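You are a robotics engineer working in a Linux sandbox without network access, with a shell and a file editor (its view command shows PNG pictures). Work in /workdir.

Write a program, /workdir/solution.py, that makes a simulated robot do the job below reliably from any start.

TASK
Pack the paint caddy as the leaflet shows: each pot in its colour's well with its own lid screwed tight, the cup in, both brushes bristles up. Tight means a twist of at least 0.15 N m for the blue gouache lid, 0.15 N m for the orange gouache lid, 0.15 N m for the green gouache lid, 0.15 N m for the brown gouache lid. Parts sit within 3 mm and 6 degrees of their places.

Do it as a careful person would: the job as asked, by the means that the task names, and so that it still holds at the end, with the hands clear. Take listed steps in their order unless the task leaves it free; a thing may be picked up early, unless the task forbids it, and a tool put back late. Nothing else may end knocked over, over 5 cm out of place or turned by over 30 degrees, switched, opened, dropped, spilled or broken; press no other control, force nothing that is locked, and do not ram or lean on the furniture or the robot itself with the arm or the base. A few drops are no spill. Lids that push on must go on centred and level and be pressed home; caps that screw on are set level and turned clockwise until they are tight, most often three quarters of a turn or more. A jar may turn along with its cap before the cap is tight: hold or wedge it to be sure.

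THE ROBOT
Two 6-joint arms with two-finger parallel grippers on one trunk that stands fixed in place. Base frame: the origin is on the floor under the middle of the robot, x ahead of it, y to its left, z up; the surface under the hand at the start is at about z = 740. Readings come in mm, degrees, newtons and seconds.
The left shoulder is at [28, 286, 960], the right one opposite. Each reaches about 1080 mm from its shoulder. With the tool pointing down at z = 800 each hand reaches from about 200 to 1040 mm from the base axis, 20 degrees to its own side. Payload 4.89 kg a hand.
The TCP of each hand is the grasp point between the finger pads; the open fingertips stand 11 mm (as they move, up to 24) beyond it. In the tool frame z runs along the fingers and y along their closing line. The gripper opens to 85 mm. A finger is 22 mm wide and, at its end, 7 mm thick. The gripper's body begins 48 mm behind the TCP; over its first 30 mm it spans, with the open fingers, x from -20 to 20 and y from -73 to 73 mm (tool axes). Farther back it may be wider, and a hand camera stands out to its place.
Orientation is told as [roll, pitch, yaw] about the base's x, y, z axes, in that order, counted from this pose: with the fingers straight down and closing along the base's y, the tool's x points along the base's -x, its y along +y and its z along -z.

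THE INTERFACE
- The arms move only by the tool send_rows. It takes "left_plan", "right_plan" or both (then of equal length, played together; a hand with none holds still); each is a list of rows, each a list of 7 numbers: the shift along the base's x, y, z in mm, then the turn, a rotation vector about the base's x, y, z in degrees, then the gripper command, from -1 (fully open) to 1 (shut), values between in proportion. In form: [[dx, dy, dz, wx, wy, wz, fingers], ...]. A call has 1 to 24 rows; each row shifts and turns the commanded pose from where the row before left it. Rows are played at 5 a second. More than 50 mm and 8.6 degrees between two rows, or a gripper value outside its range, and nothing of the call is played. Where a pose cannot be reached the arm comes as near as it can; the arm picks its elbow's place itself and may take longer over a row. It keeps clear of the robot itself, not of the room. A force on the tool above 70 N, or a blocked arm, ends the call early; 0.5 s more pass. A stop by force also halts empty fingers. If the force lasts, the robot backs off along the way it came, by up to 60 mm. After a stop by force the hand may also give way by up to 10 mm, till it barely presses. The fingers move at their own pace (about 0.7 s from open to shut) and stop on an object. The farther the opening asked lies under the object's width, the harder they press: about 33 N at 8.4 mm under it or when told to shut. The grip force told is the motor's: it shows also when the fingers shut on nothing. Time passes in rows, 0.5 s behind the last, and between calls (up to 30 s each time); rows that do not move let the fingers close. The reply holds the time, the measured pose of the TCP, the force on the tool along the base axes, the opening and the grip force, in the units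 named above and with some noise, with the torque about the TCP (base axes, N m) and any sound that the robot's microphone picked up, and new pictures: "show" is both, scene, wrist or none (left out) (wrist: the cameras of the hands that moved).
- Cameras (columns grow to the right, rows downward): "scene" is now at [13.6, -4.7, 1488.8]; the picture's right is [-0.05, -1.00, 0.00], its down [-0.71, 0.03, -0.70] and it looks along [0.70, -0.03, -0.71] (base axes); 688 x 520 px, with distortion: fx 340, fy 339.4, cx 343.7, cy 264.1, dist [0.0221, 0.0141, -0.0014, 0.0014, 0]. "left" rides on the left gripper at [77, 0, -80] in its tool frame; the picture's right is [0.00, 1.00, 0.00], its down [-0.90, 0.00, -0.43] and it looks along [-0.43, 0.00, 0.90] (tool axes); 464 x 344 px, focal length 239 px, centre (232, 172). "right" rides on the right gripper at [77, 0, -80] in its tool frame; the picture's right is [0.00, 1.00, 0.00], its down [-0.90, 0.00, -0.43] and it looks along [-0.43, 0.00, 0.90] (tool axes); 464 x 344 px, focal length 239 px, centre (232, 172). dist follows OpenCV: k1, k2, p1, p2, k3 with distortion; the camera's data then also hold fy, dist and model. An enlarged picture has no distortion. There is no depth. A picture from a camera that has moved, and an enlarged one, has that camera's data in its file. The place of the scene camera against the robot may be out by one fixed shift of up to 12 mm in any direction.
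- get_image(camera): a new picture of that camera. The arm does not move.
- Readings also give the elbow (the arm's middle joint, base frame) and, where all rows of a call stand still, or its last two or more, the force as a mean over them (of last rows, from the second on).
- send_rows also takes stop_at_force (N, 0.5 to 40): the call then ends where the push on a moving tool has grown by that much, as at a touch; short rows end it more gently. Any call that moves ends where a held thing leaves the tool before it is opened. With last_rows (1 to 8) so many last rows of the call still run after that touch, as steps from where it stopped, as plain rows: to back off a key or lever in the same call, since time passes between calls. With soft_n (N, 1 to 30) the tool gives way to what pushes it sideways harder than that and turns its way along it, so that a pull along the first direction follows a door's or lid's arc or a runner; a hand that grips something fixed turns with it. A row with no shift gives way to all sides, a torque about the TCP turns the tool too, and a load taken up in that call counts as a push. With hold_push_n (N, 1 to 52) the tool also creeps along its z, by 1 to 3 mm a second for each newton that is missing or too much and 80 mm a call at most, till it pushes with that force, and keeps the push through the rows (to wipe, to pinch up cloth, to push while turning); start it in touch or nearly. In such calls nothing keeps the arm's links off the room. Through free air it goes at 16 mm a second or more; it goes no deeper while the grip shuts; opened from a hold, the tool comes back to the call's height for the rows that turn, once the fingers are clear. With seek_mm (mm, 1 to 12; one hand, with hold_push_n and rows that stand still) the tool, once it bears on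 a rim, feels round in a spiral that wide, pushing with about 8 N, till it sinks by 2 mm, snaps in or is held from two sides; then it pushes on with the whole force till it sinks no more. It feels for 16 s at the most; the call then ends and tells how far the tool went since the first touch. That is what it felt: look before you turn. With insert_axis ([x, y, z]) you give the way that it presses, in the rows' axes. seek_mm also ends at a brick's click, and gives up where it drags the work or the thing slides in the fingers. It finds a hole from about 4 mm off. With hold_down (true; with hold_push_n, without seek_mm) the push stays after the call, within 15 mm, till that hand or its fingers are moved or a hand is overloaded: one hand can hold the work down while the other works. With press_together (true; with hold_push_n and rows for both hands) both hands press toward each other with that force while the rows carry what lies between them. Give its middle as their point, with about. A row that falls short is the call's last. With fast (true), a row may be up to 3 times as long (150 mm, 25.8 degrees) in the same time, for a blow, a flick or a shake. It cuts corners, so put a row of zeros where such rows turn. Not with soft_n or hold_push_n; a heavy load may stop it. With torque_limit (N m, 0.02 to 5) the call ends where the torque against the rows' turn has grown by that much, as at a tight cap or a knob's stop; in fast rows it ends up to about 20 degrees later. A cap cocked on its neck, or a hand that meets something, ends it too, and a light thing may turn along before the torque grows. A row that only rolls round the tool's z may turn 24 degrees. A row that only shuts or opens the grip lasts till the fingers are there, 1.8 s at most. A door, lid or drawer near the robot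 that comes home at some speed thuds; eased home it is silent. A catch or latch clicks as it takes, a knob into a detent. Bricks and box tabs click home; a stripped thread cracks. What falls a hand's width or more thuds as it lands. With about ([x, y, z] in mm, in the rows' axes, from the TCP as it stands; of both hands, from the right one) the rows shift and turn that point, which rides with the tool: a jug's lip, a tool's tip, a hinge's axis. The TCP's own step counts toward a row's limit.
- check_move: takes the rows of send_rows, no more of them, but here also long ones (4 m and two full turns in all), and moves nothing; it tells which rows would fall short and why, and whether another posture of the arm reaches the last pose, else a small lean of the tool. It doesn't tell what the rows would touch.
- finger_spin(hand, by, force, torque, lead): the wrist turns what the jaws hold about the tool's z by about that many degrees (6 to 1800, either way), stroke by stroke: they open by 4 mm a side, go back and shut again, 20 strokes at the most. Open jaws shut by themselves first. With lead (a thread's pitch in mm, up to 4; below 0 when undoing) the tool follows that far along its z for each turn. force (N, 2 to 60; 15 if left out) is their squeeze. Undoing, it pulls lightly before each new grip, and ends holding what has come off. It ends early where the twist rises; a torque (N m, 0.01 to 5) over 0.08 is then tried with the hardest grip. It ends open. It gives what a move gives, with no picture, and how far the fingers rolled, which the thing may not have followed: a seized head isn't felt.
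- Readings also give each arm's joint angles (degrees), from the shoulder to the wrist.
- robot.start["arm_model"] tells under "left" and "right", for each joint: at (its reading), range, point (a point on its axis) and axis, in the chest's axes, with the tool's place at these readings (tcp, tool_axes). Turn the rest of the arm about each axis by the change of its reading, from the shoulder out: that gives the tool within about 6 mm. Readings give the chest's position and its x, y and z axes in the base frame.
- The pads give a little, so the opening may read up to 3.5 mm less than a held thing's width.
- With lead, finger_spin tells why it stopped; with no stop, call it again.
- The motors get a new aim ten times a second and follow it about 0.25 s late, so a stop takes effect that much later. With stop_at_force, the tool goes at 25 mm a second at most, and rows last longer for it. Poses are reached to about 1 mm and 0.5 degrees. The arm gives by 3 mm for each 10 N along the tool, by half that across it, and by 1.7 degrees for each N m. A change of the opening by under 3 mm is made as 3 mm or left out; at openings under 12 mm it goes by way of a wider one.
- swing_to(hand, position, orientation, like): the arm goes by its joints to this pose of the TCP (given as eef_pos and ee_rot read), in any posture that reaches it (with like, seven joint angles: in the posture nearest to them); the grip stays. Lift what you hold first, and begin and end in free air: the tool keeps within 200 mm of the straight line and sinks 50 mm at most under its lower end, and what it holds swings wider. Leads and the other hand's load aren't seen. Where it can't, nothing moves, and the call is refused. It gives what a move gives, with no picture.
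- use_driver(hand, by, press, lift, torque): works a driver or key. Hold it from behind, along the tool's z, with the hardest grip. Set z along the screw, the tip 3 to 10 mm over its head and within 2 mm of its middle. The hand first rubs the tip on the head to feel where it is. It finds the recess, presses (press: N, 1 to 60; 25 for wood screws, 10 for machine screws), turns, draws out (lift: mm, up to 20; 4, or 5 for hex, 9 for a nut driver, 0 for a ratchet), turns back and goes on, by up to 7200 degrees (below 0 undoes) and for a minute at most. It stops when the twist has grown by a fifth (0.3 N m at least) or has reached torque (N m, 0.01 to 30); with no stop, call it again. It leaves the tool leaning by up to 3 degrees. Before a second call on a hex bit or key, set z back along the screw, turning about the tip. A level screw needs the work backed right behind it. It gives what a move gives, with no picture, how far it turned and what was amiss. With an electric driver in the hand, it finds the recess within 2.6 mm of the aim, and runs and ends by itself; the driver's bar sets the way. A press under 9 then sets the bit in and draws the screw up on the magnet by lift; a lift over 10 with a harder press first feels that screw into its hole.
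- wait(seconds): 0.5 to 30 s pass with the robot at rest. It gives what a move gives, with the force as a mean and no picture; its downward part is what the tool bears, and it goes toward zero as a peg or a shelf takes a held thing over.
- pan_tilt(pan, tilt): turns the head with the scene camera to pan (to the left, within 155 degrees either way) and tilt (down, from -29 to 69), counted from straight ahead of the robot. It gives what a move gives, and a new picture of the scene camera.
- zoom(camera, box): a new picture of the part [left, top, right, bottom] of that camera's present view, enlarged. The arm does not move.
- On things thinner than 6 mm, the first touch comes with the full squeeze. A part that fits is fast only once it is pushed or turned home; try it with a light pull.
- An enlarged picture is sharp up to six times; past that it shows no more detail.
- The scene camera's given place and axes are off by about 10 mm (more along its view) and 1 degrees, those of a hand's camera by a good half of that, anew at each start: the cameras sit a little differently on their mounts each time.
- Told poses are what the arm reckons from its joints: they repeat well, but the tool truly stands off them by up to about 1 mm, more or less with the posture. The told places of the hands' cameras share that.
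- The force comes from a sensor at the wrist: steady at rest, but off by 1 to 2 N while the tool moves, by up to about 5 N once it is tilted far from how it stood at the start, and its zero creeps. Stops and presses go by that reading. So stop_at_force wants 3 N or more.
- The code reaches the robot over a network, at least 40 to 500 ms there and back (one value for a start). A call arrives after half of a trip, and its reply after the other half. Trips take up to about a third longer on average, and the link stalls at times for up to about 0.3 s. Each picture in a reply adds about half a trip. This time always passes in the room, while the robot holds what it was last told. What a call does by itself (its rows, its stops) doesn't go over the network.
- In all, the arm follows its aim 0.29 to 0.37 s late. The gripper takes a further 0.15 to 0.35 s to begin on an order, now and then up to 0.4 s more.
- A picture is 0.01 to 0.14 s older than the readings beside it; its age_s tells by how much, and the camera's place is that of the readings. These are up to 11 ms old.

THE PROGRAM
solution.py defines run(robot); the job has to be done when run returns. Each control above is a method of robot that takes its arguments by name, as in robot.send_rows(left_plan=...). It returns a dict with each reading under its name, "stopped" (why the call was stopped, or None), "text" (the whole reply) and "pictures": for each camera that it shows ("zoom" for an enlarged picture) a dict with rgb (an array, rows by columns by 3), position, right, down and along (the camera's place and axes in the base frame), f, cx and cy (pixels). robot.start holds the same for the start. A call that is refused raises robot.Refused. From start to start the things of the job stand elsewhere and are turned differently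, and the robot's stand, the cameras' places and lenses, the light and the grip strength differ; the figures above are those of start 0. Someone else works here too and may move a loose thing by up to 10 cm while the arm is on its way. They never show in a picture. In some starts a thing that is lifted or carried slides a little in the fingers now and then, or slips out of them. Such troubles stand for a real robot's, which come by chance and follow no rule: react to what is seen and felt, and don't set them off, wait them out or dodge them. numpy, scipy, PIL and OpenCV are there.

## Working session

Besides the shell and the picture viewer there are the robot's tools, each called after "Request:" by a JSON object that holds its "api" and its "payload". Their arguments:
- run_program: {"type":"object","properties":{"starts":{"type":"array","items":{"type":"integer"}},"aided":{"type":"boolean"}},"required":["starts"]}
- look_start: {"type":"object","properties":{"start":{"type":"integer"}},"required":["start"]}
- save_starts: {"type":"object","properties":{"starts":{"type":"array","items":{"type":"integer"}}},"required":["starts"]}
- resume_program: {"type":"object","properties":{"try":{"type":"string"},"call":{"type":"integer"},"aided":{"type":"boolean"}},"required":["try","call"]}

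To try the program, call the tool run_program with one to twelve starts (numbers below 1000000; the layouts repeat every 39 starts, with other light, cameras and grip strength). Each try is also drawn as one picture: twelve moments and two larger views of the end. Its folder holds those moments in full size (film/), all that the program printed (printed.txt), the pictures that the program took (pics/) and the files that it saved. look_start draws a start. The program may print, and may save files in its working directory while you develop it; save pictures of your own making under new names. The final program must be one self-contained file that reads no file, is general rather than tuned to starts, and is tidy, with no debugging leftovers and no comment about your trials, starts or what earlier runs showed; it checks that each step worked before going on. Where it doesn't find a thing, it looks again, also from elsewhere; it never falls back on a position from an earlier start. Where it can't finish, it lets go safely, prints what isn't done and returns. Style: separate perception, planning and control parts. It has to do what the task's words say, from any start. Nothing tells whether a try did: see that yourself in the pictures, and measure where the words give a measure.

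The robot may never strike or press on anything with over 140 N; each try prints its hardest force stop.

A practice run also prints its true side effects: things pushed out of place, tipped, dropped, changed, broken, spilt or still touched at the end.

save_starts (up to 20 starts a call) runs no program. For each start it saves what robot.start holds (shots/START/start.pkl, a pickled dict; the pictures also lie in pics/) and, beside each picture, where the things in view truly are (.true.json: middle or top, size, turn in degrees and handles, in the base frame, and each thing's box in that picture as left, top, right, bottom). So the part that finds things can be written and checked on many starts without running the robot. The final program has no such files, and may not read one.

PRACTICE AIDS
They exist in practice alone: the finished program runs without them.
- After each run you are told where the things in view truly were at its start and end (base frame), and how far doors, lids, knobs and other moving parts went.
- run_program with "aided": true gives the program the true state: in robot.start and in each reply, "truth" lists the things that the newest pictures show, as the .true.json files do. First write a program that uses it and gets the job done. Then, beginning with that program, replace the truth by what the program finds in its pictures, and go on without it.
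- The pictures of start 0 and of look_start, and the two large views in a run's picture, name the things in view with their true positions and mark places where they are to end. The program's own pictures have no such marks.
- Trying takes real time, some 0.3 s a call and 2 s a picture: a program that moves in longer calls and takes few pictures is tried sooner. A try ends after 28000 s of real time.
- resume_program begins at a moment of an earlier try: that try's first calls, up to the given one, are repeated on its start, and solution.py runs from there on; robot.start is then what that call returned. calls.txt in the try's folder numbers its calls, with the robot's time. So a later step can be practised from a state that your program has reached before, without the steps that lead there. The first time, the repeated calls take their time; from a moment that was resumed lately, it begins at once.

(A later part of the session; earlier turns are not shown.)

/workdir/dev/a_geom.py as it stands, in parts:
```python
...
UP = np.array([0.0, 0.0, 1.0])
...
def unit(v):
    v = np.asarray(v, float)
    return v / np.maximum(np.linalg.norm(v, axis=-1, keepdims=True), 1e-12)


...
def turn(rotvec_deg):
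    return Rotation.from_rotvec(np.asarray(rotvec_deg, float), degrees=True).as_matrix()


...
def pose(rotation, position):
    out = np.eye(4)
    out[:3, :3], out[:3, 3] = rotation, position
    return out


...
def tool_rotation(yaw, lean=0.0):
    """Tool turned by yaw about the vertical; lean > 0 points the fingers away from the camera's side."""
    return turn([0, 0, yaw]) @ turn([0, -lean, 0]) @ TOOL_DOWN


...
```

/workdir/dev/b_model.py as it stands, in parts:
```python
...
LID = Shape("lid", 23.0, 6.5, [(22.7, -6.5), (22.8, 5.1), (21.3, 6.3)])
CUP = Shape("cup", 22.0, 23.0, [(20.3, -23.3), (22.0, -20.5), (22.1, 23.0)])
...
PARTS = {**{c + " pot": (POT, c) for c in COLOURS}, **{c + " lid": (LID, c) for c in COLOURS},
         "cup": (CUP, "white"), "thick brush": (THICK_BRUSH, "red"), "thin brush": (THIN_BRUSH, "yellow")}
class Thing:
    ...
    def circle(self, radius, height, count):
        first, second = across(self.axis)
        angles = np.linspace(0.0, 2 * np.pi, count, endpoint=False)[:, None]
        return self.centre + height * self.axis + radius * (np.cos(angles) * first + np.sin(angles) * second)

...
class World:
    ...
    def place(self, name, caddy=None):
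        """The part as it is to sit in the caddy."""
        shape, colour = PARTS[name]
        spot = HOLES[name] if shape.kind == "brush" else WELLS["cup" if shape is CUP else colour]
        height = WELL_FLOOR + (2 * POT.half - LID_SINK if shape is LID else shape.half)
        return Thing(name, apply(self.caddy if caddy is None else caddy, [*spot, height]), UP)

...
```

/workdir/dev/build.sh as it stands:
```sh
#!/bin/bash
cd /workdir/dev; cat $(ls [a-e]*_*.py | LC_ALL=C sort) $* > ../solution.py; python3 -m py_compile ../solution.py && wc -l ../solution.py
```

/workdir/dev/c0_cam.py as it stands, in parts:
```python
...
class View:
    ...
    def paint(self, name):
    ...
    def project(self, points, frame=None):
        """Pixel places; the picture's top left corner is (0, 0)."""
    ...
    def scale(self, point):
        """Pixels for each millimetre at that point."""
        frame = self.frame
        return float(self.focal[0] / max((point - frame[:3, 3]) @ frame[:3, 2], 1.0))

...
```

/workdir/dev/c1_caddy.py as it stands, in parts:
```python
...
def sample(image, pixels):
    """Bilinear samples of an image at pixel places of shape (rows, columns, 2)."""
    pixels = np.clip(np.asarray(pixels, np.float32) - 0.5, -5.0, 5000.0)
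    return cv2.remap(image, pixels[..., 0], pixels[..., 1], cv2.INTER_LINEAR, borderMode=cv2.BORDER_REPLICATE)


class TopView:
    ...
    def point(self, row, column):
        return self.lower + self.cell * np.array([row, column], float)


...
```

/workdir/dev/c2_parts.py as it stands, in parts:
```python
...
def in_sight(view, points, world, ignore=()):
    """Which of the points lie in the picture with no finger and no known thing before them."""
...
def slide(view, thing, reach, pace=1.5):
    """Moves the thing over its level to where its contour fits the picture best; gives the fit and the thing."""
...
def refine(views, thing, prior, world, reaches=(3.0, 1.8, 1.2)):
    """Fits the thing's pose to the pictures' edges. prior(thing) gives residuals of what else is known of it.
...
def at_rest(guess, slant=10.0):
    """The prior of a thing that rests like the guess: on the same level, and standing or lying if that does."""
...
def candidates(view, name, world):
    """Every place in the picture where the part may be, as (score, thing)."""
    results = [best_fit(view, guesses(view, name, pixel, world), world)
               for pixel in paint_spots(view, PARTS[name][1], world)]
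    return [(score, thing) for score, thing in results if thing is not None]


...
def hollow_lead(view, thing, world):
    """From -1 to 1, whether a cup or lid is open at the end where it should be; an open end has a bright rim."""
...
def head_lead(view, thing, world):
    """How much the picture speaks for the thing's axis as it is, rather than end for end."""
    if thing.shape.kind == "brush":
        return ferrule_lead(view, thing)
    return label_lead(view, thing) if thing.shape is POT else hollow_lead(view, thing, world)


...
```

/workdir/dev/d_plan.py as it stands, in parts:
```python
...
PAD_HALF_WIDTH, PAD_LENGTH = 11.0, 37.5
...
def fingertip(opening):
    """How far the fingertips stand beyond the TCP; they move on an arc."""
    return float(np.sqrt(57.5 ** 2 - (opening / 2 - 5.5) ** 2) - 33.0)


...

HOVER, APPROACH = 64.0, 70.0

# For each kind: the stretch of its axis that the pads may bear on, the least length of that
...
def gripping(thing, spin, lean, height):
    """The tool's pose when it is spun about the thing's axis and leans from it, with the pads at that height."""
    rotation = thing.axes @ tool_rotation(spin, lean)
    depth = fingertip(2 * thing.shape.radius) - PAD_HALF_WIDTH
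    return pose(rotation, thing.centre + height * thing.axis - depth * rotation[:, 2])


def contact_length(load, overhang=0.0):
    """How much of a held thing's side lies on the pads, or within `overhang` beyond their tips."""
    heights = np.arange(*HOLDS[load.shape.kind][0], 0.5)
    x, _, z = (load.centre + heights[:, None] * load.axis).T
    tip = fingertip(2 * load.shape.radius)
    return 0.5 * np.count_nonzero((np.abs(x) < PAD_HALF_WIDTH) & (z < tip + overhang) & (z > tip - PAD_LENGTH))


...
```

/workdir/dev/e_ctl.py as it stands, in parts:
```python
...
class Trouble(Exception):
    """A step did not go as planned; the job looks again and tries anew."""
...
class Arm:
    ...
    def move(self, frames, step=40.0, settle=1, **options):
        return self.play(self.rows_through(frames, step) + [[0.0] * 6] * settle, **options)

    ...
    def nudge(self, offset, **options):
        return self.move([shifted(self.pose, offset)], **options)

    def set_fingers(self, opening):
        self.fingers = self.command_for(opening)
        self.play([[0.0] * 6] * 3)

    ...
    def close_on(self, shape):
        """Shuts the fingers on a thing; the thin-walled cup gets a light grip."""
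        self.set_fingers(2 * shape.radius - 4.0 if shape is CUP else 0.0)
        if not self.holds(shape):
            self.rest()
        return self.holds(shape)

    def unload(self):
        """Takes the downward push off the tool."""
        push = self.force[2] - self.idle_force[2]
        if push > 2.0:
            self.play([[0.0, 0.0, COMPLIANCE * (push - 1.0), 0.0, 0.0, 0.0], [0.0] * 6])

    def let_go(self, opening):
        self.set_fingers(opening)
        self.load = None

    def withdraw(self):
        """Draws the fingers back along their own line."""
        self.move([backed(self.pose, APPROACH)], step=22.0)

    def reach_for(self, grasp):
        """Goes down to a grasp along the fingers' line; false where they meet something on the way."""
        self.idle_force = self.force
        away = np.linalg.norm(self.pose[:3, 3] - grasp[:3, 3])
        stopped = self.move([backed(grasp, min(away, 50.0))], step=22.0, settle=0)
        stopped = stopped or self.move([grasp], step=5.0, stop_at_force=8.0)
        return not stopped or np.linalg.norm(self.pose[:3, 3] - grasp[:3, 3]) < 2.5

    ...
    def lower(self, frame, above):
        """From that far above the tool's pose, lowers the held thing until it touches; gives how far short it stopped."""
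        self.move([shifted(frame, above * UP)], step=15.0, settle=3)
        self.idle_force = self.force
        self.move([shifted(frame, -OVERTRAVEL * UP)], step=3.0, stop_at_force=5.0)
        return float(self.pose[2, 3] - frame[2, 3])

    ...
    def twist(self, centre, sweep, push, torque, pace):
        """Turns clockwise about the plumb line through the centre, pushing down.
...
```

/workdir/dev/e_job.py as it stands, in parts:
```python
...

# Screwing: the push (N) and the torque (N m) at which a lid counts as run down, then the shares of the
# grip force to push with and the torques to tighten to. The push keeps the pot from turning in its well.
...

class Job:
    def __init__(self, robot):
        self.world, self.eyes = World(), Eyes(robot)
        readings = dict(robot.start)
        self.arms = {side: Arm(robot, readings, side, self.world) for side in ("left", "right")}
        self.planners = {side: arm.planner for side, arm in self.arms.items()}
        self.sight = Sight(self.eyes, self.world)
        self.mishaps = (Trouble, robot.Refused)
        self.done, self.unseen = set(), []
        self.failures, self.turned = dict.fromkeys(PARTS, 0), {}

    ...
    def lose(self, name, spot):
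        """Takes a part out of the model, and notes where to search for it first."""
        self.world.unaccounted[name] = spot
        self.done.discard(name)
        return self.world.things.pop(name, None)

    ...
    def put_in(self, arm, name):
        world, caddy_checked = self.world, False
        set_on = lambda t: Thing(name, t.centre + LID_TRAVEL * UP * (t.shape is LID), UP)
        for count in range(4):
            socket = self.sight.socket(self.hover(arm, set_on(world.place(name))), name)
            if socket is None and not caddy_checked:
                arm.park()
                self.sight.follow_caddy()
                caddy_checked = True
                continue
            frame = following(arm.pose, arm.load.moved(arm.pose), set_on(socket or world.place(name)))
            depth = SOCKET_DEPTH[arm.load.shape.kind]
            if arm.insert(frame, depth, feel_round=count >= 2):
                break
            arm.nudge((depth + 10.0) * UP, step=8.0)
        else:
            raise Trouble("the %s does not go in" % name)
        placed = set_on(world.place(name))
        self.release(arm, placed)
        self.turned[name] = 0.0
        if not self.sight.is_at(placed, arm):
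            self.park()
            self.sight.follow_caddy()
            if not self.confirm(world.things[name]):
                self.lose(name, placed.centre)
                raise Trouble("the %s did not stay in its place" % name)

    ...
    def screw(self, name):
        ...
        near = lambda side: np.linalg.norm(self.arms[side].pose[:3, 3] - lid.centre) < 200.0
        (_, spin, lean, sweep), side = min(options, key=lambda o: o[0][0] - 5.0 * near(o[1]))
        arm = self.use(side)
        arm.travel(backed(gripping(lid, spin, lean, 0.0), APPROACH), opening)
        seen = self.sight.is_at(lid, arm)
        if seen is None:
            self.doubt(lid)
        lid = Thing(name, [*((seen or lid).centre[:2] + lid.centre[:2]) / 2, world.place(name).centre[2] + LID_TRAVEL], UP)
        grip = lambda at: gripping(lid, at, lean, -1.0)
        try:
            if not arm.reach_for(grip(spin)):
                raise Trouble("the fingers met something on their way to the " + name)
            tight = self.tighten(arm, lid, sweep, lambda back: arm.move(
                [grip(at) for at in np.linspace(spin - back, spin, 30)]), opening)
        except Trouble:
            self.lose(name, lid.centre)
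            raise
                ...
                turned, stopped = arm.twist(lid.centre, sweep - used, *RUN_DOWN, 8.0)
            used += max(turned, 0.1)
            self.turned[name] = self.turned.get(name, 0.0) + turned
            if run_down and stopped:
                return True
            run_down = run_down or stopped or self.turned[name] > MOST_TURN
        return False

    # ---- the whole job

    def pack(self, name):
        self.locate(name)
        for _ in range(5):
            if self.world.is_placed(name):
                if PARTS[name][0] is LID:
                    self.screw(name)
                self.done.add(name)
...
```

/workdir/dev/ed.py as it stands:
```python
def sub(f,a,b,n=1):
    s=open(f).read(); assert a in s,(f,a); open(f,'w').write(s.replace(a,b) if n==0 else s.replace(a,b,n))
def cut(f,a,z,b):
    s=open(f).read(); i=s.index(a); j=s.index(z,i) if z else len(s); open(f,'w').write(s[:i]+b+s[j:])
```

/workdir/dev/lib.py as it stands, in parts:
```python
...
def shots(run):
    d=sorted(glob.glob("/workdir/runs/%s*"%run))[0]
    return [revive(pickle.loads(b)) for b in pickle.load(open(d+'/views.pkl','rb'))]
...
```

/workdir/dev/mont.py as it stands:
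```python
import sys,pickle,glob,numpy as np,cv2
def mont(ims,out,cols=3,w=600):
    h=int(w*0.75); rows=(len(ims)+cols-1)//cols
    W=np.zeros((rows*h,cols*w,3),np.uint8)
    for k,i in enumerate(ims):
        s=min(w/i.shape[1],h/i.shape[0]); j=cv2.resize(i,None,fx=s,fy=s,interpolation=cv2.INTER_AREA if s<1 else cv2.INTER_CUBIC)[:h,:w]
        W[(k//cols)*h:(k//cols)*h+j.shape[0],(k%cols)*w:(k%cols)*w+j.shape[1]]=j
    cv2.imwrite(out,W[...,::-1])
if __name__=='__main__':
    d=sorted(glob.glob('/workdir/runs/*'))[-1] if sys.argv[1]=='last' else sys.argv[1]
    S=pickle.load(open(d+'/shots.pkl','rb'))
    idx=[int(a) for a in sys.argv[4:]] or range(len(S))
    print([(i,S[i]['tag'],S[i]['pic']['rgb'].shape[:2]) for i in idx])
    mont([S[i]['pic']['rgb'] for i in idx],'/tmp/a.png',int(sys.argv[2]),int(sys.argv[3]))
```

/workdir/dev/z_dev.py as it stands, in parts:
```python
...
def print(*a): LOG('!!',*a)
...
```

```bash
cd /workdir/dev; cat ed.py; cat > /tmp/p.py <<'E'
from ed import *
cut('e_job.py','# Screwing: the push','class Job:','''# A lid is run down in a grip and tightened with the fingertips on its top, where they can push hard enough
# to keep the pot from turning in its well. Each pair is a push (N) and the torque (N m) that ends the turn.
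RUN_DOWN = (10.0, 0.1)
TIGHTENING = ((27.0, 0.28), (30.0, 0.27), (30.0, 0.25), (30.0, 0.22))
MOST_TURN = 800.0


''')
cut('e_job.py','        grip = lambda at: gripping(lid, at, lean, -1.0)','    # ---- the whole job','''        try:
            self.run_down(arm, lid, spin, lean, sweep, opening)
            tight = any(self.tighten(arm, name, spin, lean, lid.centre, *stage) for stage in TIGHTENING)
        except Trouble:
            arm.unload()
            arm.let_go(opening)
            self.lose(name, lid.centre)
            raise
        finally:
            arm.withdraw()
        world.things[name] = world.place(name)
        if not tight:
            raise Trouble("the %s does not get tight" % name)

    def run_down(self, arm, lid, spin, lean, sweep, opening):
        """Turns the lid stroke by stroke until it starts to bind."""
        grip = lambda at: gripping(lid, at, lean, -1.0)
        if not arm.reach_for(grip(spin)):
            raise Trouble("the fingers met something on their way to the " + lid.name)
        total, stopped = 0.0, False
        while not stopped and total < MOST_TURN:
            if not arm.close_on(LID):
                raise Trouble("the fingers missed the " + lid.name)
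            turned, stopped = arm.twist(lid.centre, sweep, *RUN_DOWN, 8.0)
            total += turned
            arm.unload()
            arm.let_go(opening)
            arm.move([grip(at) for at in np.linspace(spin - turned, spin, 30)])

    def tighten(self, arm, name, spin, lean, centre, push, torque):
        """One short turn with the fingertips pressed on the lid's top; true where it ends at that torque."""
        top = np.array([*centre[:2], self.world.place(name).centre[2] + LID.half])
        frame = pressing(top, spin, lean)
        arm.nudge((frame[2, 3] + 10.0 - arm.pose[2, 3]) * UP, step=10.0)
        arm.set_fingers(PRESS_OPENING)
        if abs(arm.lower(frame, 10.0)) > 3.0:
            raise Trouble("the %s is not down on its pot" % name)
        _, stopped = arm.twist(top, 36.0, push, torque, 3.0)
        arm.unload()
        return stopped

''')
sub('e_job.py',"        self.turned[name] = 0.0\n","")
sub('e_job.py',"self.failures, self.turned = dict.fromkeys(PARTS, 0), {}","self.failures = dict.fromkeys(PARTS, 0)")
sub('d_plan.py','def contact_length(','''def pressing(point, spin, lean):
    """The tool's pose with the lowest edge of its fingertips level and centred on the point."""
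    rotation = tool_rotation(spin, lean)
    edge = np.array([-PAD_HALF_WIDTH * np.sign(round(rotation[2, 0], 2)), 0.0, fingertip(PRESS_OPENING)])
    return pose(rotation, point - rotation @ edge)


def contact_length(''')
sub('d_plan.py','HOVER, APPROACH = 64.0, 70.0','HOVER, APPROACH = 64.0, 70.0\nPRESS_OPENING = 30.0')
E
PYTHONPATH=. python3 /tmp/p.py; ./build.sh z_dev.py; cat t23.py; python3 t23.py 017_start114:109,123 017_start5:40 017_start87:57
```

```text
def sub(f,a,b,n=1):
    s=open(f).read(); assert a in s,(f,a); open(f,'w').write(s.replace(a,b) if n==0 else s.replace(a,b,n))
def cut(f,a,z,b):
    s=open(f).read(); i=s.index(a); j=s.index(z,i) if z else len(s); open(f,'w').write(s[:i]+b+s[j:])
2255 ../solution.py
from lib import *
ims=[]
for a in sys.argv[1:]:
    run,ns=a.split(':'); S=shots(run)
    for n in ns.split(','):
      for s in [s for s in S if s['n']==int(n)]:
        v=s['view']; name=s.get('name') or s['thing'].name; q=s['T'][name]; c=v.project(np.array(q['centre'])); h=45*v.scale(np.array(q['centre']))
        M=np.array([[115/h,0,115-c[0]*115/h],[0,115/h,115-c[1]*115/h]]); im=cv2.warpAffine(v.rgb,M,(230,230),flags=cv2.INTER_CUBIC)
        cv2.putText(im,'%s %s t%d'%(n,v.camera.name[0],q['tilt']),(3,14),0,.5,(255,255,0),1); ims.append(im)
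while len(ims)%7: ims.append(np.zeros_like(ims[0]))
cv2.imwrite('/tmp/s.png',np.vstack([np.hstack(ims[i:i+7]) for i in range(0,len(ims),7)])[...,::-1])
```

View /tmp/s.png

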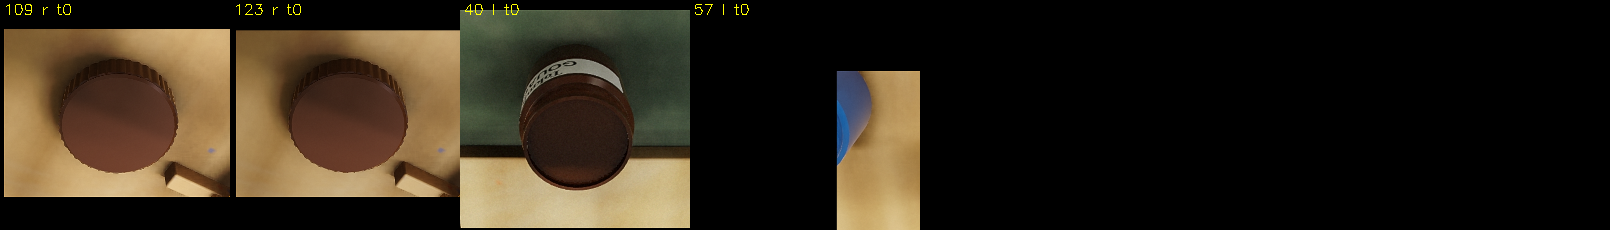

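```bash
cd /workdir/dev; cat c0b_paint.py c2_parts.py
```

```text
def ramp(values, low, high):
    return np.clip((values - low) / (high - low), 0.0, 1.0)


TABLE_COLOUR = np.array([0.865, 1.0, 0.82])


def paint_map(rgb, name):
    """How much each pixel (white-balanced, 0 to 1) looks like that paint or material, from 0 to 1."""
    hue, saturation, value = cv2.split(cv2.cvtColor(rgb, cv2.COLOR_RGB2HSV))
    chroma = saturation * value
    hues = lambda low, high, soft: ramp(np.abs(wrap(hue - (low + high) / 2)), (high - low) / 2 + soft, (high - low) / 2)
    rules = {
        "blue": lambda: hues(198, 235, 10) * ramp(saturation, 0.15, 0.3),
        "green": lambda: hues(92, 140, 15) * ramp(saturation, 0.33, 0.43),
        "orange": lambda: hues(14, 41, 4) * ramp(chroma, 0.44, 0.52) * ramp(saturation, 0.52, 0.62),
        "shaded orange": lambda: np.maximum(rules["orange"](), hues(10, 28, 4) * ramp(saturation, 0.66, 0.76)),
        "brown": lambda: hues(12, 26, 4) * ramp(saturation, 0.2, 0.35) * ramp(chroma, 0.52, 0.44),
        "red": lambda: np.maximum(hues(-8, 9, 4) * ramp(saturation, 0.2, 0.35), hues(0, 13, 3) * ramp(saturation, 0.8, 0.86)),
        "yellow": lambda: np.maximum(hues(46, 64, 3) * ramp(saturation, 0.42, 0.55),
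                                     hues(35, 50, 3) * ramp(saturation, 0.78, 0.86) * ramp(value, 0.9, 0.8)),
        "white": lambda: np.maximum(ramp(saturation, 0.13, 0.08),
                                    hues(0, 52, 12) * ramp(saturation, 0.34 - 0.12 * value, 0.26 - 0.12 * value)),
        "blue ring": lambda: rules["blue"](),
        "green ring": lambda: hues(88, 140, 15) * ramp(saturation, 0.22, 0.32),
        "orange ring": lambda: hues(24, 44, 5) * ramp(chroma, 0.38, 0.5),
        "brown ring": lambda: hues(12, 31, 5) * ramp(saturation, 0.3, 0.42) * ramp(value, 0.8, 0.68),
        "wood": lambda: hues(32, 58, 8) * ramp(saturation, 0.08, 0.16) * ramp(saturation, 0.68, 0.56),
        "table": lambda: hues(62, 160, 10) * ramp(saturation, 0.07, 0.11) * ramp(saturation, 0.42, 0.34)
        * ramp(value, 0.1, 0.2),
    }
    return rules[name]()


# ======================================================================================
# Perception: the parts
# ======================================================================================

LEAST_SCORE = {"pot": 0.25, "lid": 0.3, "cup": 0.45, "brush": 0.3}


class Contour:
    """The lines that a picture shows of a thing: its outline, and the rim of the end that faces the camera."""

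    def __init__(self, view, thing, count):
        points = np.vstack([thing.circle(r, h, 48) for r, h in thing.shape.profile])
        pixels = view.project(points)
        hull = cv2.convexHull(pixels.astype(np.float32), returnPoints=False)[:, 0]
        loop = np.append(hull, hull[0])
        run = np.concatenate([[0.0], np.cumsum(np.linalg.norm(np.diff(pixels[loop], axis=0), axis=1))])
        ticks = np.linspace(0.0, run[-1], count, endpoint=False)
        self.model = np.column_stack([np.interp(ticks, run, column) for column in points[loop].T])
        self.normals = loop_normals(view.project(self.model))
        self.outer = np.ones(count, bool)
        radius, height = thing.shape.profile[-1]
        to_camera = unit(view.frame[:3, 3] - thing.centre - height * thing.axis)
        if thing.shape.kind != "brush" and to_camera @ thing.axis > 0.15:
            rim = thing.circle(radius, height, count * 3 // 4)
            near = unit(rim - rim.mean(0)) @ unit(to_camera - (to_camera @ thing.axis) * thing.axis) > 0.35
            self.model = np.vstack([self.model, rim[near]])
            self.normals = np.vstack([self.normals, loop_normals(view.project(rim))[near]])
            self.outer = np.concatenate([self.outer, np.zeros(near.sum(), bool)])
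        self.pixels, self.scale = view.project(self.model), view.scale(thing.centre)


def in_sight(view, points, world, ignore=()):
    """Which of the points lie in the picture with no finger and no known thing before them."""
    pixels = view.project(points)
    seen = view.inside(pixels, 3.0)
    rays = unit(view.frame[:3, 3] - points)
    probes = points[:, None] + rays[:, None] * np.arange(3.0, 110.0, 5.0)[:, None]
    solids = [t for n, t in world.things.items() if n not in ignore and flat_distance(t.centre, points[0]) < 200.0]
    for solid in solids + (world.boxes() if world.caddy is not None else []):
        seen &= solid.distance(probes).min(1) > -0.5
    if view.hand is not None:
        for hull in view.hand.screens(view, ignore):
            seen &= np.array([cv2.pointPolygonTest(hull, (float(u), float(v)), False) < 0 for u, v in pixels])
    return seen


class HandState:
    """A hand as it stood when its camera took a picture."""

    def __init__(self, tool, opening, load):
        self.tool, self.opening, self.load = tool, opening, load

    def screens(self, view, ignore):
        """Outlines, in the picture, of the fingers and of what they hold."""
        face, tip = self.opening / 2, fingertip(self.opening)
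        finger = np.array([(x, y, z) for x in (-12.5, 12.5) for y, z in
                           ((face - 1.2, tip + 1.5), (face + 9, tip + 1.5), (face + 24, tip - 32), (face - 1.2, tip - 60),
                            (face + 40, tip - 60))])
        bodies = [finger, finger * [1, -1, 1]]
        if self.load and self.load.name not in ignore:
            bodies.append(self.load.surface(16))
        return [cv2.convexHull(view.project(apply(self.tool, body)).astype(np.float32)) for body in bodies]


def fit_at(view, thing, shifts, pace=1.5):
    """How well the thing's contour fits the picture when it is shifted by each of these pixel offsets."""
    lines = Contour(view, thing, 40)
    at = lambda image, mm: sample(image, (lines.pixels + mm * lines.scale * lines.normals)[:, None] + shifts)
    paint = view.paint(thing.colour)
    contrast = np.linalg.norm(at(view.tone, pace) - at(view.tone, -pace), axis=-1)
    painted = at(paint, -2.5) * (1.0 - at(paint, 2.5) * lines.outer[:, None])
    floor = 0.5 if thing.shape is CUP else 0.15
    return (contrast / (contrast + 0.06) * (floor + (1.0 - floor) * painted)).mean(0)


def lattice(reach, pace, dimensions):
    steps = np.arange(-reach, reach + 0.1, pace)
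    return np.stack(np.meshgrid(*[steps] * dimensions, indexing="ij"), -1).reshape(-1, dimensions)


def slide(view, thing, reach, pace=1.5):
    """Moves the thing over its level to where its contour fits the picture best; gives the fit and the thing."""
    shifts = lattice(reach, pace, 2) * view.scale(thing.centre)
    fit = fit_at(view, thing, shifts, pace)
    best = int(np.argmax(fit))
    centre = view.on_level(view.project(thing.centre) + shifts[best], thing.centre[2])
    return float(fit[best]), Thing(thing.name, centre, thing.axis)


def part_edges(view, thing, reach_mm, world):
    """The edges found near the thing's contour, their strengths, and how many contour points are in sight."""
    lines = Contour(view, thing, 96)
    seen = in_sight(view, lines.model, world, ignore=(thing.name,))
    reach, gap = max(reach_mm * lines.scale, 2.0), max(1.2 * lines.scale, 1.8)
    found, strength = scan_edges(view, lines.pixels, lines.normals, reach, gap, None)
    if thing.shape is not CUP:
        by_paint = scan_edges(view, lines.pixels, lines.normals, reach, gap, view.paint(thing.colour))
        use = lines.outer & (by_paint[1] > 0.15)
        found = np.where(use, by_paint[0], found)
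        beside = lines.pixels[:, None] + (found[:, None] + [-gap, gap])[..., None] * lines.normals[:, None]
        on_label = sample(view.paint("white") * (view.tone.min(-1) > 0.7), beside).max(1) * (thing.shape is POT)
        strength = np.where(use, by_paint[1], np.where(lines.outer, 0.3, 1.0 - on_label) * strength)
    keep = seen & (strength > 0.1)
    pixels = lines.pixels + found[:, None] * lines.normals
    return Edges(view, lines.model[keep], pixels[keep], lines.normals[keep], lines.scale), strength[keep], int(seen.sum())


def refine(views, thing, prior, world, reaches=(3.0, 1.8, 1.2)):
    """Fits the thing's pose to the pictures' edges. prior(thing) gives residuals of what else is known of it.

    Gives the share of its contour that the pictures bear out, and the thing."""
    for reach in reaches:
        found = [part_edges(view, thing, reach, world) for view in views]
        strength = np.concatenate([f[1] for f in found])
        if len(strength) < 12:
            return 0.0, thing
        sides, weights = np.array(across(thing.axis)), np.sqrt(strength)
        change = lambda v, t=thing: shifted(turned_about(np.eye(4), t.centre, v[3:] @ sides), v[:3])
        misses = lambda frame: np.concatenate([f[0].misses(frame) for f in found])

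        def residuals(values):
            frame = change(values)
            return np.concatenate([weights * robust(misses(frame), reach / 4), prior(thing.moved(frame)),
                                   values / [12, 12, 12, 20, 20]])

        frame = change(least_squares(residuals, np.full(5, 1e-3), method="lm", max_nfev=150, xtol=1e-3, ftol=1e-4).x)
        left, thing = misses(frame), thing.moved(frame)
    slack = max(0.7, 1.0 / found[0][0].scale)
    return float((strength * np.exp(-(left / slack) ** 2)).sum() / max(sum(f[2] for f in found), 40)), thing


def at_rest(guess, slant=10.0):
    """The prior of a thing that rests like the guess: on the same level, and standing or lying if that does."""
    standing, lying = abs(guess.axis[2]) > 0.995, abs(guess.axis[2]) < 0.05
    stiffness = np.array([standing, standing, lying]) * 600.0
    height = guess.centre[2]
    if standing or lying:
        return lambda t: np.append(t.axis * stiffness, (t.centre[2] - height) / 0.2)
    return lambda t: np.append((t.axis - guess.axis) / slant, (t.lowest - guess.lowest) / 0.3)


def in_fingers(guess, tool):
    """The prior of a thing that is held: about midway between the pads, and like the guess but for its height."""
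    sideways = unit(cross(tool[:3, 1], UP))
    return lambda t: np.array([(t.centre - tool[:3, 3]) @ tool[:3, 1], t.axis @ tool[:3, 1] / 0.01,
                               (t.centre - guess.centre) @ sideways / 0.35, (t.centre[2] - guess.centre[2]) / 3.0,
                               *(t.axis - guess.axis) / 0.012])


def guesses(view, name, pixel, world):
    """Ways in which the part may rest so that it shows at that pixel: standing, lying or leaning on an edge."""
    shape = PARTS[name][0]
    axes = [] if shape.kind == "brush" else [UP]
    if shape is not LID:
        axes += [heading(a) for a in np.arange(0, 360, 7.5 if shape.kind == "brush" else 20)]
    painted = shape.profile[[0, -1], 1].mean()

    def resting(axis, level):
        height = Thing(name, [0, 0, 0], axis).resting_on(level).centre[2]
        return Thing(name, view.on_level(pixel, height) - painted * axis * [1, 1, 0], axis)

    found = [t for t in (resting(axis, TABLE_Z) for axis in axes) if world.level_at(t.centre, 6.0) == TABLE_Z]
    for box in world.supports(shape):
        found += [t for t in (resting(axis, box.top) for axis in axes) if box.edge_distance(t.centre) < 16.0]
        middle = resting(UP, TABLE_Z + 8.0).centre
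        if shape.kind != "brush" and -16.0 < box.edge_distance(middle) < 40.0:
            found += [resting(turn(tilt * cross(UP, box.outward(middle))) @ UP, TABLE_Z) for tilt in (19.0, 28.0)]
    return found + [t for t in world.seats(name) if flat_distance(view.on_level(pixel, t.centre[2]), t.centre) < 25.0]


def unlikeliness(thing, world):
    """What a fit's score loses where the thing could hardly rest that way."""
    if thing.tilt < 5.0 and any(np.linalg.norm(thing.centre - t.centre) < 3.0 for t in world.seats(thing.name)):
        return 0.0
    supports = world.supports(thing.shape)
    level = thing.lowest
    sunk = any(box.top > level + 3.0 and box.distance(thing.surface()).min() < -5.0 for box in world.supports(POT))
    if thing.tilt < 5.0 or thing.tilt > 85.0:
        borne = level < TABLE_Z + 3.0 or any(abs(box.top - level) < 3.0 and box.edge_distance(thing.centre) < 4.0
                                             for box in supports)
        return 0.04 * (thing.tilt > 85.0) + 0.2 * (sunk or not borne)
    foot = thing.centre - thing.shape.half * thing.axis
    leaning = any(abs(box.edge_distance(foot)) < thing.shape.radius
                  and angle_between(box.outward(foot), thing.axis * [1, 1, 0]) < 40.0 for box in supports)
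    return 0.03 + 0.2 * (sunk or not leaning)


def ferrule_lead(view, brush):
    """How much more the picture shows of a metal ferrule at the brush's head than past its foot."""
    low, high = brush.shape.profile[[0, -1], 1]
    steps = np.arange(3.0, 14.0)[:, None]
    ends = np.array([brush.centre + (high + steps) * brush.axis, brush.centre + (low - steps) * brush.axis])
    head, foot = sample(view.paint("white"), view.project(ends)).mean(1)
    return float(head - foot)


def flipped(thing):
    """The thing end for end, with its painted part in the same place."""
    return Thing(thing.name, thing.centre + thing.shape.profile[[0, -1], 1].sum() * thing.axis, -thing.axis)


def best_fit(view, options, world):
    """The best of these guesses at one part once each is fitted, with its score."""
    rough = [thing for _, thing in sorted((slide(view, t, 20.0, 2.0) for t in options), key=lambda pair: -pair[0])]
    lying = [t for t in rough if t.tilt > 85.0][:4]
    results = []
    for thing in [t for t in rough if t.tilt <= 85.0] + lying + [flipped(t) for t in lying[:1]]:
        thing = slide(view, thing, 6.0)[1]
        score, thing = refine([view], thing, at_rest(thing), world)
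        if thing.shape.kind == "brush" and thing.tilt > 85.0 and ferrule_lead(view, thing) < 0.0:
            thing = flipped(thing)
        results.append((score - unlikeliness(thing, world), thing))
    return max(results, key=lambda pair: pair[0], default=(0.0, None))


def paint_spots(view, colour, world):
    """Pixels at the middles of patches of that paint that lie over the bench."""
    scale = view.scale(view.on_level(view.size / 2, TABLE_Z + 20.0))
    shrink = min(1.0, 0.5 / scale)
    paint = cv2.resize(view.paint(colour), None, fx=shrink, fy=shrink, interpolation=cv2.INTER_AREA)
    thin = colour in ("red", "yellow")
    smooth = cv2.GaussianBlur(paint, (0, 0), (18.0 if thin else 11.0) * scale * shrink, borderType=cv2.BORDER_CONSTANT)
    peaks = (smooth == ndimage.maximum_filter(smooth, int(24 * scale * shrink))) & (smooth > (0.1 if thin else 0.25))
    pixels = (np.argwhere(peaks)[:, ::-1] + 0.5) / shrink
    return [p for p in pixels if world.on_bench(view.on_level(p, TABLE_Z + 25.0))]


def candidates(view, name, world):
    """Every place in the picture where the part may be, as (score, thing)."""
    results = [best_fit(view, guesses(view, name, pixel, world), world)
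               for pixel in paint_spots(view, PARTS[name][1], world)]
    return [(score, thing) for score, thing in results if thing is not None]


def paint_clouds(views, name, point, world, count=3):
    """Points in space near the given one at which all the pictures show paint that no known part accounts for."""
    shape, colour = PARTS[name]
    pace, heights = 5.0, TABLE_Z + np.arange(6.0, 100.0, 5.0)
    flat = point[:2] + lattice(130.0, pace, 2)
    grid = np.dstack([np.repeat(flat[:, None], len(heights), 1), np.tile(heights, (len(flat), 1))])
    shares = []
    for view in views:
        paint, pixels = view.paint(colour).copy(), view.project(grid)
        for other in world.things.values():
            if other.name != name and (other.colour == colour or shape is CUP or shape.kind == "brush"):
                hull = cv2.convexHull(np.clip(view.project(other.surface(16)), -2000, 2000).astype(np.int32))
                paint[cv2.fillConvexPoly(np.zeros(paint.shape, np.uint8), hull, 1) > 0] *= 0.25
        paint = cv2.GaussianBlur(paint, (0, 0), (14.0 if shape.kind == "brush" else 9.0) * view.scale(point))
        shares.append(np.where(view.inside(pixels), sample(paint, pixels), 0.0) + 0.04)
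    side = int(round(np.sqrt(len(flat))))
    cloud = (np.prod(shares, axis=0) ** (1 / len(views))).reshape(side, side, -1)
    peaks = np.flatnonzero((cloud == ndimage.maximum_filter(cloud, (9, 9, 15))) & (cloud > 0.13))
    points = grid.reshape(-1, 3)[peaks[np.argsort(-cloud.ravel()[peaks])]]
    return [p for p in points if world.on_bench(p)][:count]


def directions(count):
    """Evenly spread unit vectors, with straight up and straight down among them."""
    z = np.linspace(1.0, -1.0, count)
    angles = np.arange(count) * np.pi * (3.0 - np.sqrt(5.0))
    return np.column_stack([np.sqrt(1 - z * z) * np.cos(angles), np.sqrt(1 - z * z) * np.sin(angles), z])


def free_fit(views, name, point, world):
    """The part's pose near that point from pictures taken from several sides, however it rests, with its score."""
    shape, reach, pace = PARTS[name][0], 22.0, 2.0
    plane, offsets = lattice(reach, pace, 2), lattice(16.0, pace, 3)
    side = int(round(np.sqrt(len(plane))))
    cells = [((v.project(point + offsets) - v.project(point)) / v.scale(point) + reach)[None, :, ::-1] / pace + 0.5
             for v in views]
    rough = []
    for axis in directions(700 if shape.kind == "brush" else 220):
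        thing = Thing(name, point - shape.profile[[0, -1], 1].mean() * axis, axis)
        fit = sum(sample(fit_at(v, thing, plane * v.scale(point), pace).astype(np.float32).reshape(side, side), cell)[0]
                  for v, cell in zip(views, cells))
        fit[thing.lowest + offsets[:, 2] < TABLE_Z - 6.0] = 0.0
        rough.append((fit.max(), Thing(name, thing.centre + offsets[np.argmax(fit)], axis)))
    starts = []
    for _, thing in sorted(rough, key=lambda pair: -pair[0]):
        if len(starts) < 6 and all(angle_between(thing.axis, t.axis) > 20.0 for t in starts):
            starts.append(thing)
    afloat = lambda t: np.array([min(t.lowest - TABLE_Z, 0.0) / 0.5])
    fit = lambda t: refine(views, t, afloat, world, (3.5, 2.5, 1.8, 1.2))
    best = max(map(fit, starts), key=lambda pair: pair[0])
    ends = [best, fit(flipped(best[1]))]
    likelihood = lambda pair: pair[0] + 0.02 * pair[1].axis[2] + 0.2 * sum(head_lead(v, pair[1], world) for v in views)
    return max(pair[0] for pair in ends), max(ends, key=likelihood)[1]


def label_lead(view, pot):
    """How much more the picture shows of the white label above the pot's middle than below it."""
    bands = np.array([pot.circle(pot.shape.radius, height, 36) for height in (5, 7, 9, -5, -7, -9)])
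    facing = unit(bands[0] - bands[0].mean(0)) @ unit(view.frame[:3, 3] - pot.centre) > 0.25
    white = sample(view.paint("white"), view.project(bands)) * facing
    return float(white[:3].sum() - white[3:].sum()) / (3 * max(facing.sum(), 8))


def hollow_lead(view, thing, world):
    """From -1 to 1, whether a cup or lid is open at the end where it should be; an open end has a bright rim."""
    facing = unit(view.frame[:3, 3] - thing.centre) @ thing.axis
    rings = np.array([thing.circle(thing.shape.radius - inset, np.sign(facing) * thing.shape.half, 32)
                      for inset in (5, 3, 2, 1, 0)])
    seen = in_sight(view, rings.reshape(-1, 3), world, (thing.name,)).reshape(len(rings), -1).all(0)
    if abs(facing) < 0.3 or seen.sum() < 9:
        return 0.0
    tone = cv2.GaussianBlur(view.tone.mean(-1), (0, 0), max(0.6 * view.scale(thing.centre), 0.6))
    tone = sample(tone, view.project(rings[:, seen]))
    hollow = np.clip(np.median(tone[1:].max(0) - tone[0]) / tone[0].mean() / 0.12 - 1.0, -1.0, 1.0)
    return float(hollow * facing * abs(facing) * seen.mean() * (1 if thing.shape is CUP else -1))


def head_lead(view, thing, world):
    """How much the picture speaks for the thing's axis as it is, rather than end for end."""
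    if thing.shape.kind == "brush":
        return ferrule_lead(view, thing)
    return label_lead(view, thing) if thing.shape is POT else hollow_lead(view, thing, world)


def pick_out(found, world):
    """From (score, thing) pairs, the best one of each part, such that no two take the same room."""
    chosen = {}
    for score, thing in sorted(found, key=lambda pair: -pair[0]):
        others = [t for n, t in {**world.things, **chosen}.items() if n != thing.name]
        core = thing.centre + np.linspace(-0.7, 0.7, 5)[:, None] * thing.shape.half * thing.axis
        if thing.name not in chosen and score > LEAST_SCORE[thing.shape.kind] and all(
                t.distance(core).min() > min(0.4 * thing.shape.radius, 0.2 * thing.shape.half) for t in others):
            chosen[thing.name] = thing
    return chosen
```

```bash
cd /workdir/dev; sed -n 1,77p lib.py | cut -c1-200 | grep -nE "^def |^from|^exec|^src" ; cat > t31.py <<'E'
from lib import *
ims=[]
for a in sys.argv[1:]:
    run,ns=a.split(':'); S=shots(run)
    for n in ns.split(','):
      for s in [s for s in S if s['n']==int(n) and s['tag']=='look']:
        v=s['view']; t=s['thing']; W=s['world']; q=s['T'][t.name]
        g=slide(v,t,8.0)[1]; sc,seen=refine([v],g,at_rest(g,0.03),W)
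        print(run,n,'expected',t.centre.round(1),'true',q['centre'],'fit %.2f'%sc,seen.centre.round(1),'head %.2f'%head_lead(v,seen,W),[(round(a,2),b.centre.round(0),round(b.tilt),round(head_lead(v,b,W),2)) for a,b in candidates(v,t.name,W)],v.camera.gains)
        ims.append(cv2.resize(np.hstack([v.rgb,np.dstack([(v.paint(t.colour)*255).astype(np.uint8)]*3)]),(700,260)))
cv2.imwrite('/tmp/s.png',np.vstack(ims)[...,::-1])
E
python3 t31.py 017_start114:109,123 017_start5:40
```

```text
2:exec(''.join(open(f).read() for f in sorted(glob.glob('/workdir/dev/[a-e]*_*.py'))))
4:from mont import mont
6:def tname(n): return n.replace(' gouache','').replace(' stencil','').replace('white brush ','')
7:def load(d):
15:def true_world(T,f):
21:def prep(d):
31:def draw(v,things,k=1,W=None):
38:def layout(k,flip=1):
54:def revive(o):
65:def shots(run):
68:def sheet(S,path,cols=4,w=460):
017_start114 109 expected [ 926.7 -336.2  758.4] true [926.0, -338.0, 758.0] fit 0.72 [ 926.7 -336.3  758.6] head -0.42 [(0.72, array([ 927., -336.,  759.]), 0, -0.46)] [1.01 1.   0.96]
017_start114 123 expected [ 926.5 -336.1  758.5] true [926.0, -338.0, 758.0] fit 0.75 [ 926.5 -336.4  758.6] head -0.53 [(0.75, array([ 927., -336.,  759.]), 0, -0.58)] [1.01 1.   0.96]
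017_start5 40 expected [618.1 206.9 764.9] true [618.0, 207.0, 765.0] fit 0.57 [617.  207.2 765. ] head 0.89 [(0.7, array([622., 208., 771.]), 28, 0.0)] [0.98 1.   1.06]
```

```bash
cd /workdir/dev; cat > t32.py <<'E'
from lib import *
import pickle,os
def rings_of(view,thing,world,insets):
    facing = unit(view.frame[:3, 3] - thing.centre) @ thing.axis
    rings = np.array([thing.circle(thing.shape.radius - i, np.sign(facing) * thing.shape.half, 32) for i in insets])
    seen = in_sight(view, rings.reshape(-1, 3), world, (thing.name,)).reshape(len(rings), -1).all(0)
    return facing,rings,seen
def new(view,thing,world):
    facing,rings,seen=rings_of(view,thing,world,np.arange(6.0,-2.1,-0.5))
    if abs(facing)<0.3 or seen.sum()<9: return 0,0,0
    tone = cv2.GaussianBlur(view.tone.mean(-1), (0, 0), max(0.4 * view.scale(thing.centre), 0.6))
    p=sample(tone,view.project(rings[:,seen]))
    ridge=(p-np.maximum(np.minimum.accumulate(p),np.minimum.accumulate(p[::-1])[::-1])).max(0)/p[0].mean()
    return facing,np.median(ridge),np.percentile(ridge,70)
rows=[]
for run in sorted(glob.glob('/workdir/runs/01[567]*')):
    if not os.path.exists(run+'/views.pkl'): continue
    run=run.split('/')[-1]
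    for s in shots(run):
        t=s.get('thing')
        if s['tag'] not in('look','examine') or t is None or t.shape not in(LID,CUP): continue
        q=s['T'][t.name]; v=s['view']; W=s['world']
        if np.linalg.norm(t.centre-q['centre'])>5: continue
        if s['tag']=='look': t=refine([v],t,at_rest(t,0.03),W)[1]
        f,m,p=new(v,t,W)
        if f==0: continue
        up=(q['tilt']<90)==(t.tilt<90)
        truly_open=(f>0)==(up==(t.shape is CUP))
        old=hollow_lead(v,t,W)/(f*abs(f))*(1 if t.shape is CUP else -1)
        rows.append((t.shape.kind,v.camera.name=='scene',truly_open,old,m,p,run,s['n'],t.name,q['tilt']))
for kind in('lid','cup'):
  for sc in(False,True):
    for op in(False,True):
        R=[r for r in rows if r[:3]==(kind,sc,op)]
        if R: print(kind,'scene' if sc else 'hand','open' if op else 'closed',len(R),*['%s %s'%(n,np.percentile([r[i] for r in R],[0,10,50,90,100]).round(2)) for n,i in(('old',3),('med',4),('p70',5))])
for r in rows:
    if r[0]=='lid' and (r[2] or r[4]>0.04): print(r[1:3],np.round(r[3:6],2),r[6:])
E
OMP_NUM_THREADS=1 timeout 500 python3 t32.py
```

```text
lid hand closed 90 old [-1.   -1.   -0.93 -0.35  0.87] med [0.   0.   0.01 0.02 0.03] p70 [0.   0.   0.01 0.03 0.08]
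lid hand open 57 old [-0.05  0.46  1.    1.    1.  ] med [0.   0.01 0.06 0.22 0.27] p70 [0.01 0.02 0.16 0.29 0.34]
lid scene closed 15 old [-1.   -1.   -0.98 -0.26  1.  ] med [0.   0.   0.01 0.01 0.01] p70 [0.   0.   0.01 0.04 0.05]
lid scene open 20 old [0.43 0.79 1.   1.   1.  ] med [0.01 0.02 0.13 0.2  0.23] p70 [0.07 0.08 0.25 0.31 0.43]
cup hand closed 4 old [-1.   -0.9  -0.55  0.57  1.  ] med [0.   0.   0.01 0.07 0.1 ] p70 [0.   0.01 0.03 0.14 0.18]
cup hand open 37 old [-0.67  0.24  1.    1.    1.  ] med [0.   0.04 0.21 0.29 0.47] p70 [0.02 0.07 0.29 0.38 0.53]
cup scene open 6 old [-1.   -0.16  1.    1.    1.  ] med [0.   0.06 0.19 0.37 0.41] p70 [0.01 0.12 0.34 0.54 0.74]
(True, np.True_) [0.91 0.03 0.08] ('016_start0', 264, 'brown lid', 157)
(False, np.True_) [1.   0.04 0.14] ('016_start0', 264, 'brown lid', 157)
(False, np.True_) [1.   0.   0.01] ('016_start0', 264, 'brown lid', 157)
(True, np.True_) [1.   0.21 0.43] ('016_start0', 289, 'blue lid', 180)
(False, np.True_) [0.69 0.03 0.21] ('016_start0', 289, 'blue lid', 180)
(False, np.True_) [1.   0.14 0.19] ('016_start0', 289, 'blue lid', 180)
(False, np.True_) [0.84 0.1  0.16] ('016_start0', 292, 'blue lid', 180)
(True, np.True_) [0.81 0.01 0.09] ('016_start0', 452, 'brown lid', 156)
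(False, np.True_) [1.   0.06 0.22] ('016_start0', 452, 'brown lid', 156)
(False, np.True_) [1.   0.   0.01] ('016_start0', 452, 'brown lid', 156)
(True, np.True_) [0.81 0.02 0.1 ] ('016_start0', 463, 'brown lid', 156)
(False, np.True_) [1.   0.06 0.16] ('016_start0', 463, 'brown lid', 156)
(False, np.True_) [1.   0.   0.01] ('016_start0', 463, 'brown lid', 156)
(True, np.True_) [1.   0.13 0.24] ('016_start0', 474, 'blue lid', 180)
(False, np.True_) [1.   0.04 0.12] ('016_start0', 474, 'blue lid', 180)
(False, np.True_) [1.   0.01 0.02] ('016_start0', 474, 'blue lid', 180)
(False, np.True_) [1.   0.03 0.12] ('016_start0', 476, 'blue lid', 180)
(True, np.True_) [1.   0.13 0.21] ('016_start0', 529, 'blue lid', 180)
(False, np.True_) [1.   0.05 0.13] ('016_start0', 529, 'blue lid', 180)
(False, np.True_) [1.   0.02 0.05] ('016_start0', 529, 'blue lid', 180)
(False, np.True_) [1.   0.06 0.18] ('016_start0', 531, 'blue lid', 180)
(True, np.True_) [0.81 0.02 0.07] ('016_start0', 584, 'brown lid', 156)
(False, np.True_) [1.   0.05 0.16] ('016_start0', 584, 'brown lid', 156)
(False, np.True_) [1.   0.   0.01] ('016_start0', 584, 'brown lid', 156)
(True, np.True_) [0.81 0.02 0.08] ('016_start0', 595, 'brown lid', 156)
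(False, np.True_) [1.   0.06 0.13] ('016_start0', 595, 'brown lid', 156)
(False, np.True_) [1.   0.   0.01] ('016_start0', 595, 'brown lid', 156)
(True, np.True_) [1.   0.16 0.42] ('016_start0', 606, 'blue lid', 180)
(False, np.True_) [1.   0.06 0.14] ('016_start0', 606, 'blue lid', 180)
(False, np.True_) [1.   0.01 0.03] ('016_start0', 606, 'blue lid', 180)
(False, np.True_) [1.   0.03 0.18] ('016_start0', 608, 'blue lid', 180)
(True, np.True_) [1.   0.13 0.26] ('016_start0', 661, 'blue lid', 180)
(False, np.True_) [1.   0.05 0.11] ('016_start0', 661, 'blue lid', 180)
(False, np.True_) [1.   0.01 0.04] ('016_start0', 661, 'blue lid', 180)
(False, np.True_) [1.   0.03 0.11] ('016_start0', 663, 'blue lid', 180)
(True, np.True_) [0.81 0.02 0.08] ('016_start0', 716, 'brown lid', 156)
(False, np.True_) [1.   0.05 0.23] ('016_start0', 716, 'brown lid', 156)
(False, np.True_) [1.   0.   0.01] ('016_start0', 716, 'brown lid', 156)
(True, np.True_) [1.   0.18 0.28] ('016_start0', 727, 'blue lid', 180)
(False, np.True_) [1.   0.07 0.13] ('016_start0', 727, 'blue lid', 180)
(False, np.True_) [1.   0.01 0.04] ('016_start0', 727, 'blue lid', 180)
(False, np.True_) [1.   0.03 0.09] ('016_start0', 729, 'blue lid', 180)
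(True, np.True_) [1.   0.23 0.29] ('016_start8', 417, 'green lid', 158)
(False, np.True_) [1.   0.23 0.34] ('016_start8', 417, 'green lid', 158)
(False, np.True_) [0.06 0.11 0.16] ('016_start8', 417, 'green lid', 158)
(False, np.True_) [1.   0.22 0.33] ('016_start8', 419, 'green lid', 158)
(True, np.True_) [1.   0.11 0.15] ('016_start8', 475, 'blue lid', 180)
(False, np.True_) [1.   0.1  0.18] ('016_start8', 475, 'blue lid', 180)
(False, np.True_) [1.   0.27 0.32] ('016_start8', 475, 'blue lid', 180)
(False, np.True_) [1.   0.21 0.3 ] ('016_start8', 478, 'blue lid', 180)
(True, np.True_) [0.43 0.2  0.26] ('016_start8', 531, 'blue lid', 180)
(False, np.True_) [-0.05  0.11  0.14] ('016_start8', 531, 'blue lid', 180)
(False, np.True_) [1.   0.12 0.18] ('016_start8', 531, 'blue lid', 180)
(False, np.True_) [1.   0.06 0.15] ('016_start8', 533, 'blue lid', 180)
(False, np.True_) [1.   0.2  0.24] ('016_start8', 583, 'green lid', 180)
(True, np.True_) [1.   0.14 0.26] ('016_start8', 636, 'green lid', 180)
(False, np.True_) [1.   0.24 0.3 ] ('016_start8', 636, 'green lid', 180)
(False, np.True_) [0.24 0.06 0.14] ('016_start8', 636, 'green lid', 180)
(False, np.True_) [1.   0.18 0.26] ('016_start8', 638, 'green lid', 180)
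(False, np.True_) [1.   0.15 0.29] ('016_start8', 687, 'blue lid', 180)
(False, np.True_) [1.   0.13 0.28] ('016_start8', 738, 'blue lid', 180)
(True, np.True_) [1.   0.14 0.25] ('016_start8', 792, 'green lid', 180)
(False, np.True_) [1.   0.25 0.29] ('016_start8', 792, 'green lid', 180)
(False, np.True_) [0.46 0.05 0.12] ('016_start8', 792, 'green lid', 180)
(False, np.True_) [1.   0.13 0.27] ('016_start8', 794, 'green lid', 180)
(True, np.True_) [1.   0.14 0.25] ('016_start8', 848, 'green lid', 180)
(False, np.True_) [1.   0.24 0.29] ('016_start8', 848, 'green lid', 180)
(False, np.True_) [0.4  0.07 0.14] ('016_start8', 848, 'green lid', 180)
(False, np.True_) [1.   0.13 0.25] ('016_start8', 850, 'green lid', 180)
(True, np.True_) [0.59 0.2  0.29] ('016_start8', 904, 'blue lid', 180)
(False, np.True_) [-0.01  0.1   0.16] ('016_start8', 904, 'blue lid', 180)
(False, np.True_) [1.   0.13 0.21] ('016_start8', 904, 'blue lid', 180)
(False, np.True_) [1.   0.2  0.28] ('016_start8', 907, 'blue lid', 180)
(True, np.True_) [1.   0.15 0.25] ('016_start8', 961, 'green lid', 180)
(False, np.True_) [1.   0.23 0.29] ('016_start8', 961, 'green lid', 180)
(False, np.True_) [0.45 0.05 0.13] ('016_start8', 961, 'green lid', 180)
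(False, np.True_) [1.   0.02 0.19] ('016_start8', 963, 'green lid', 180)
```

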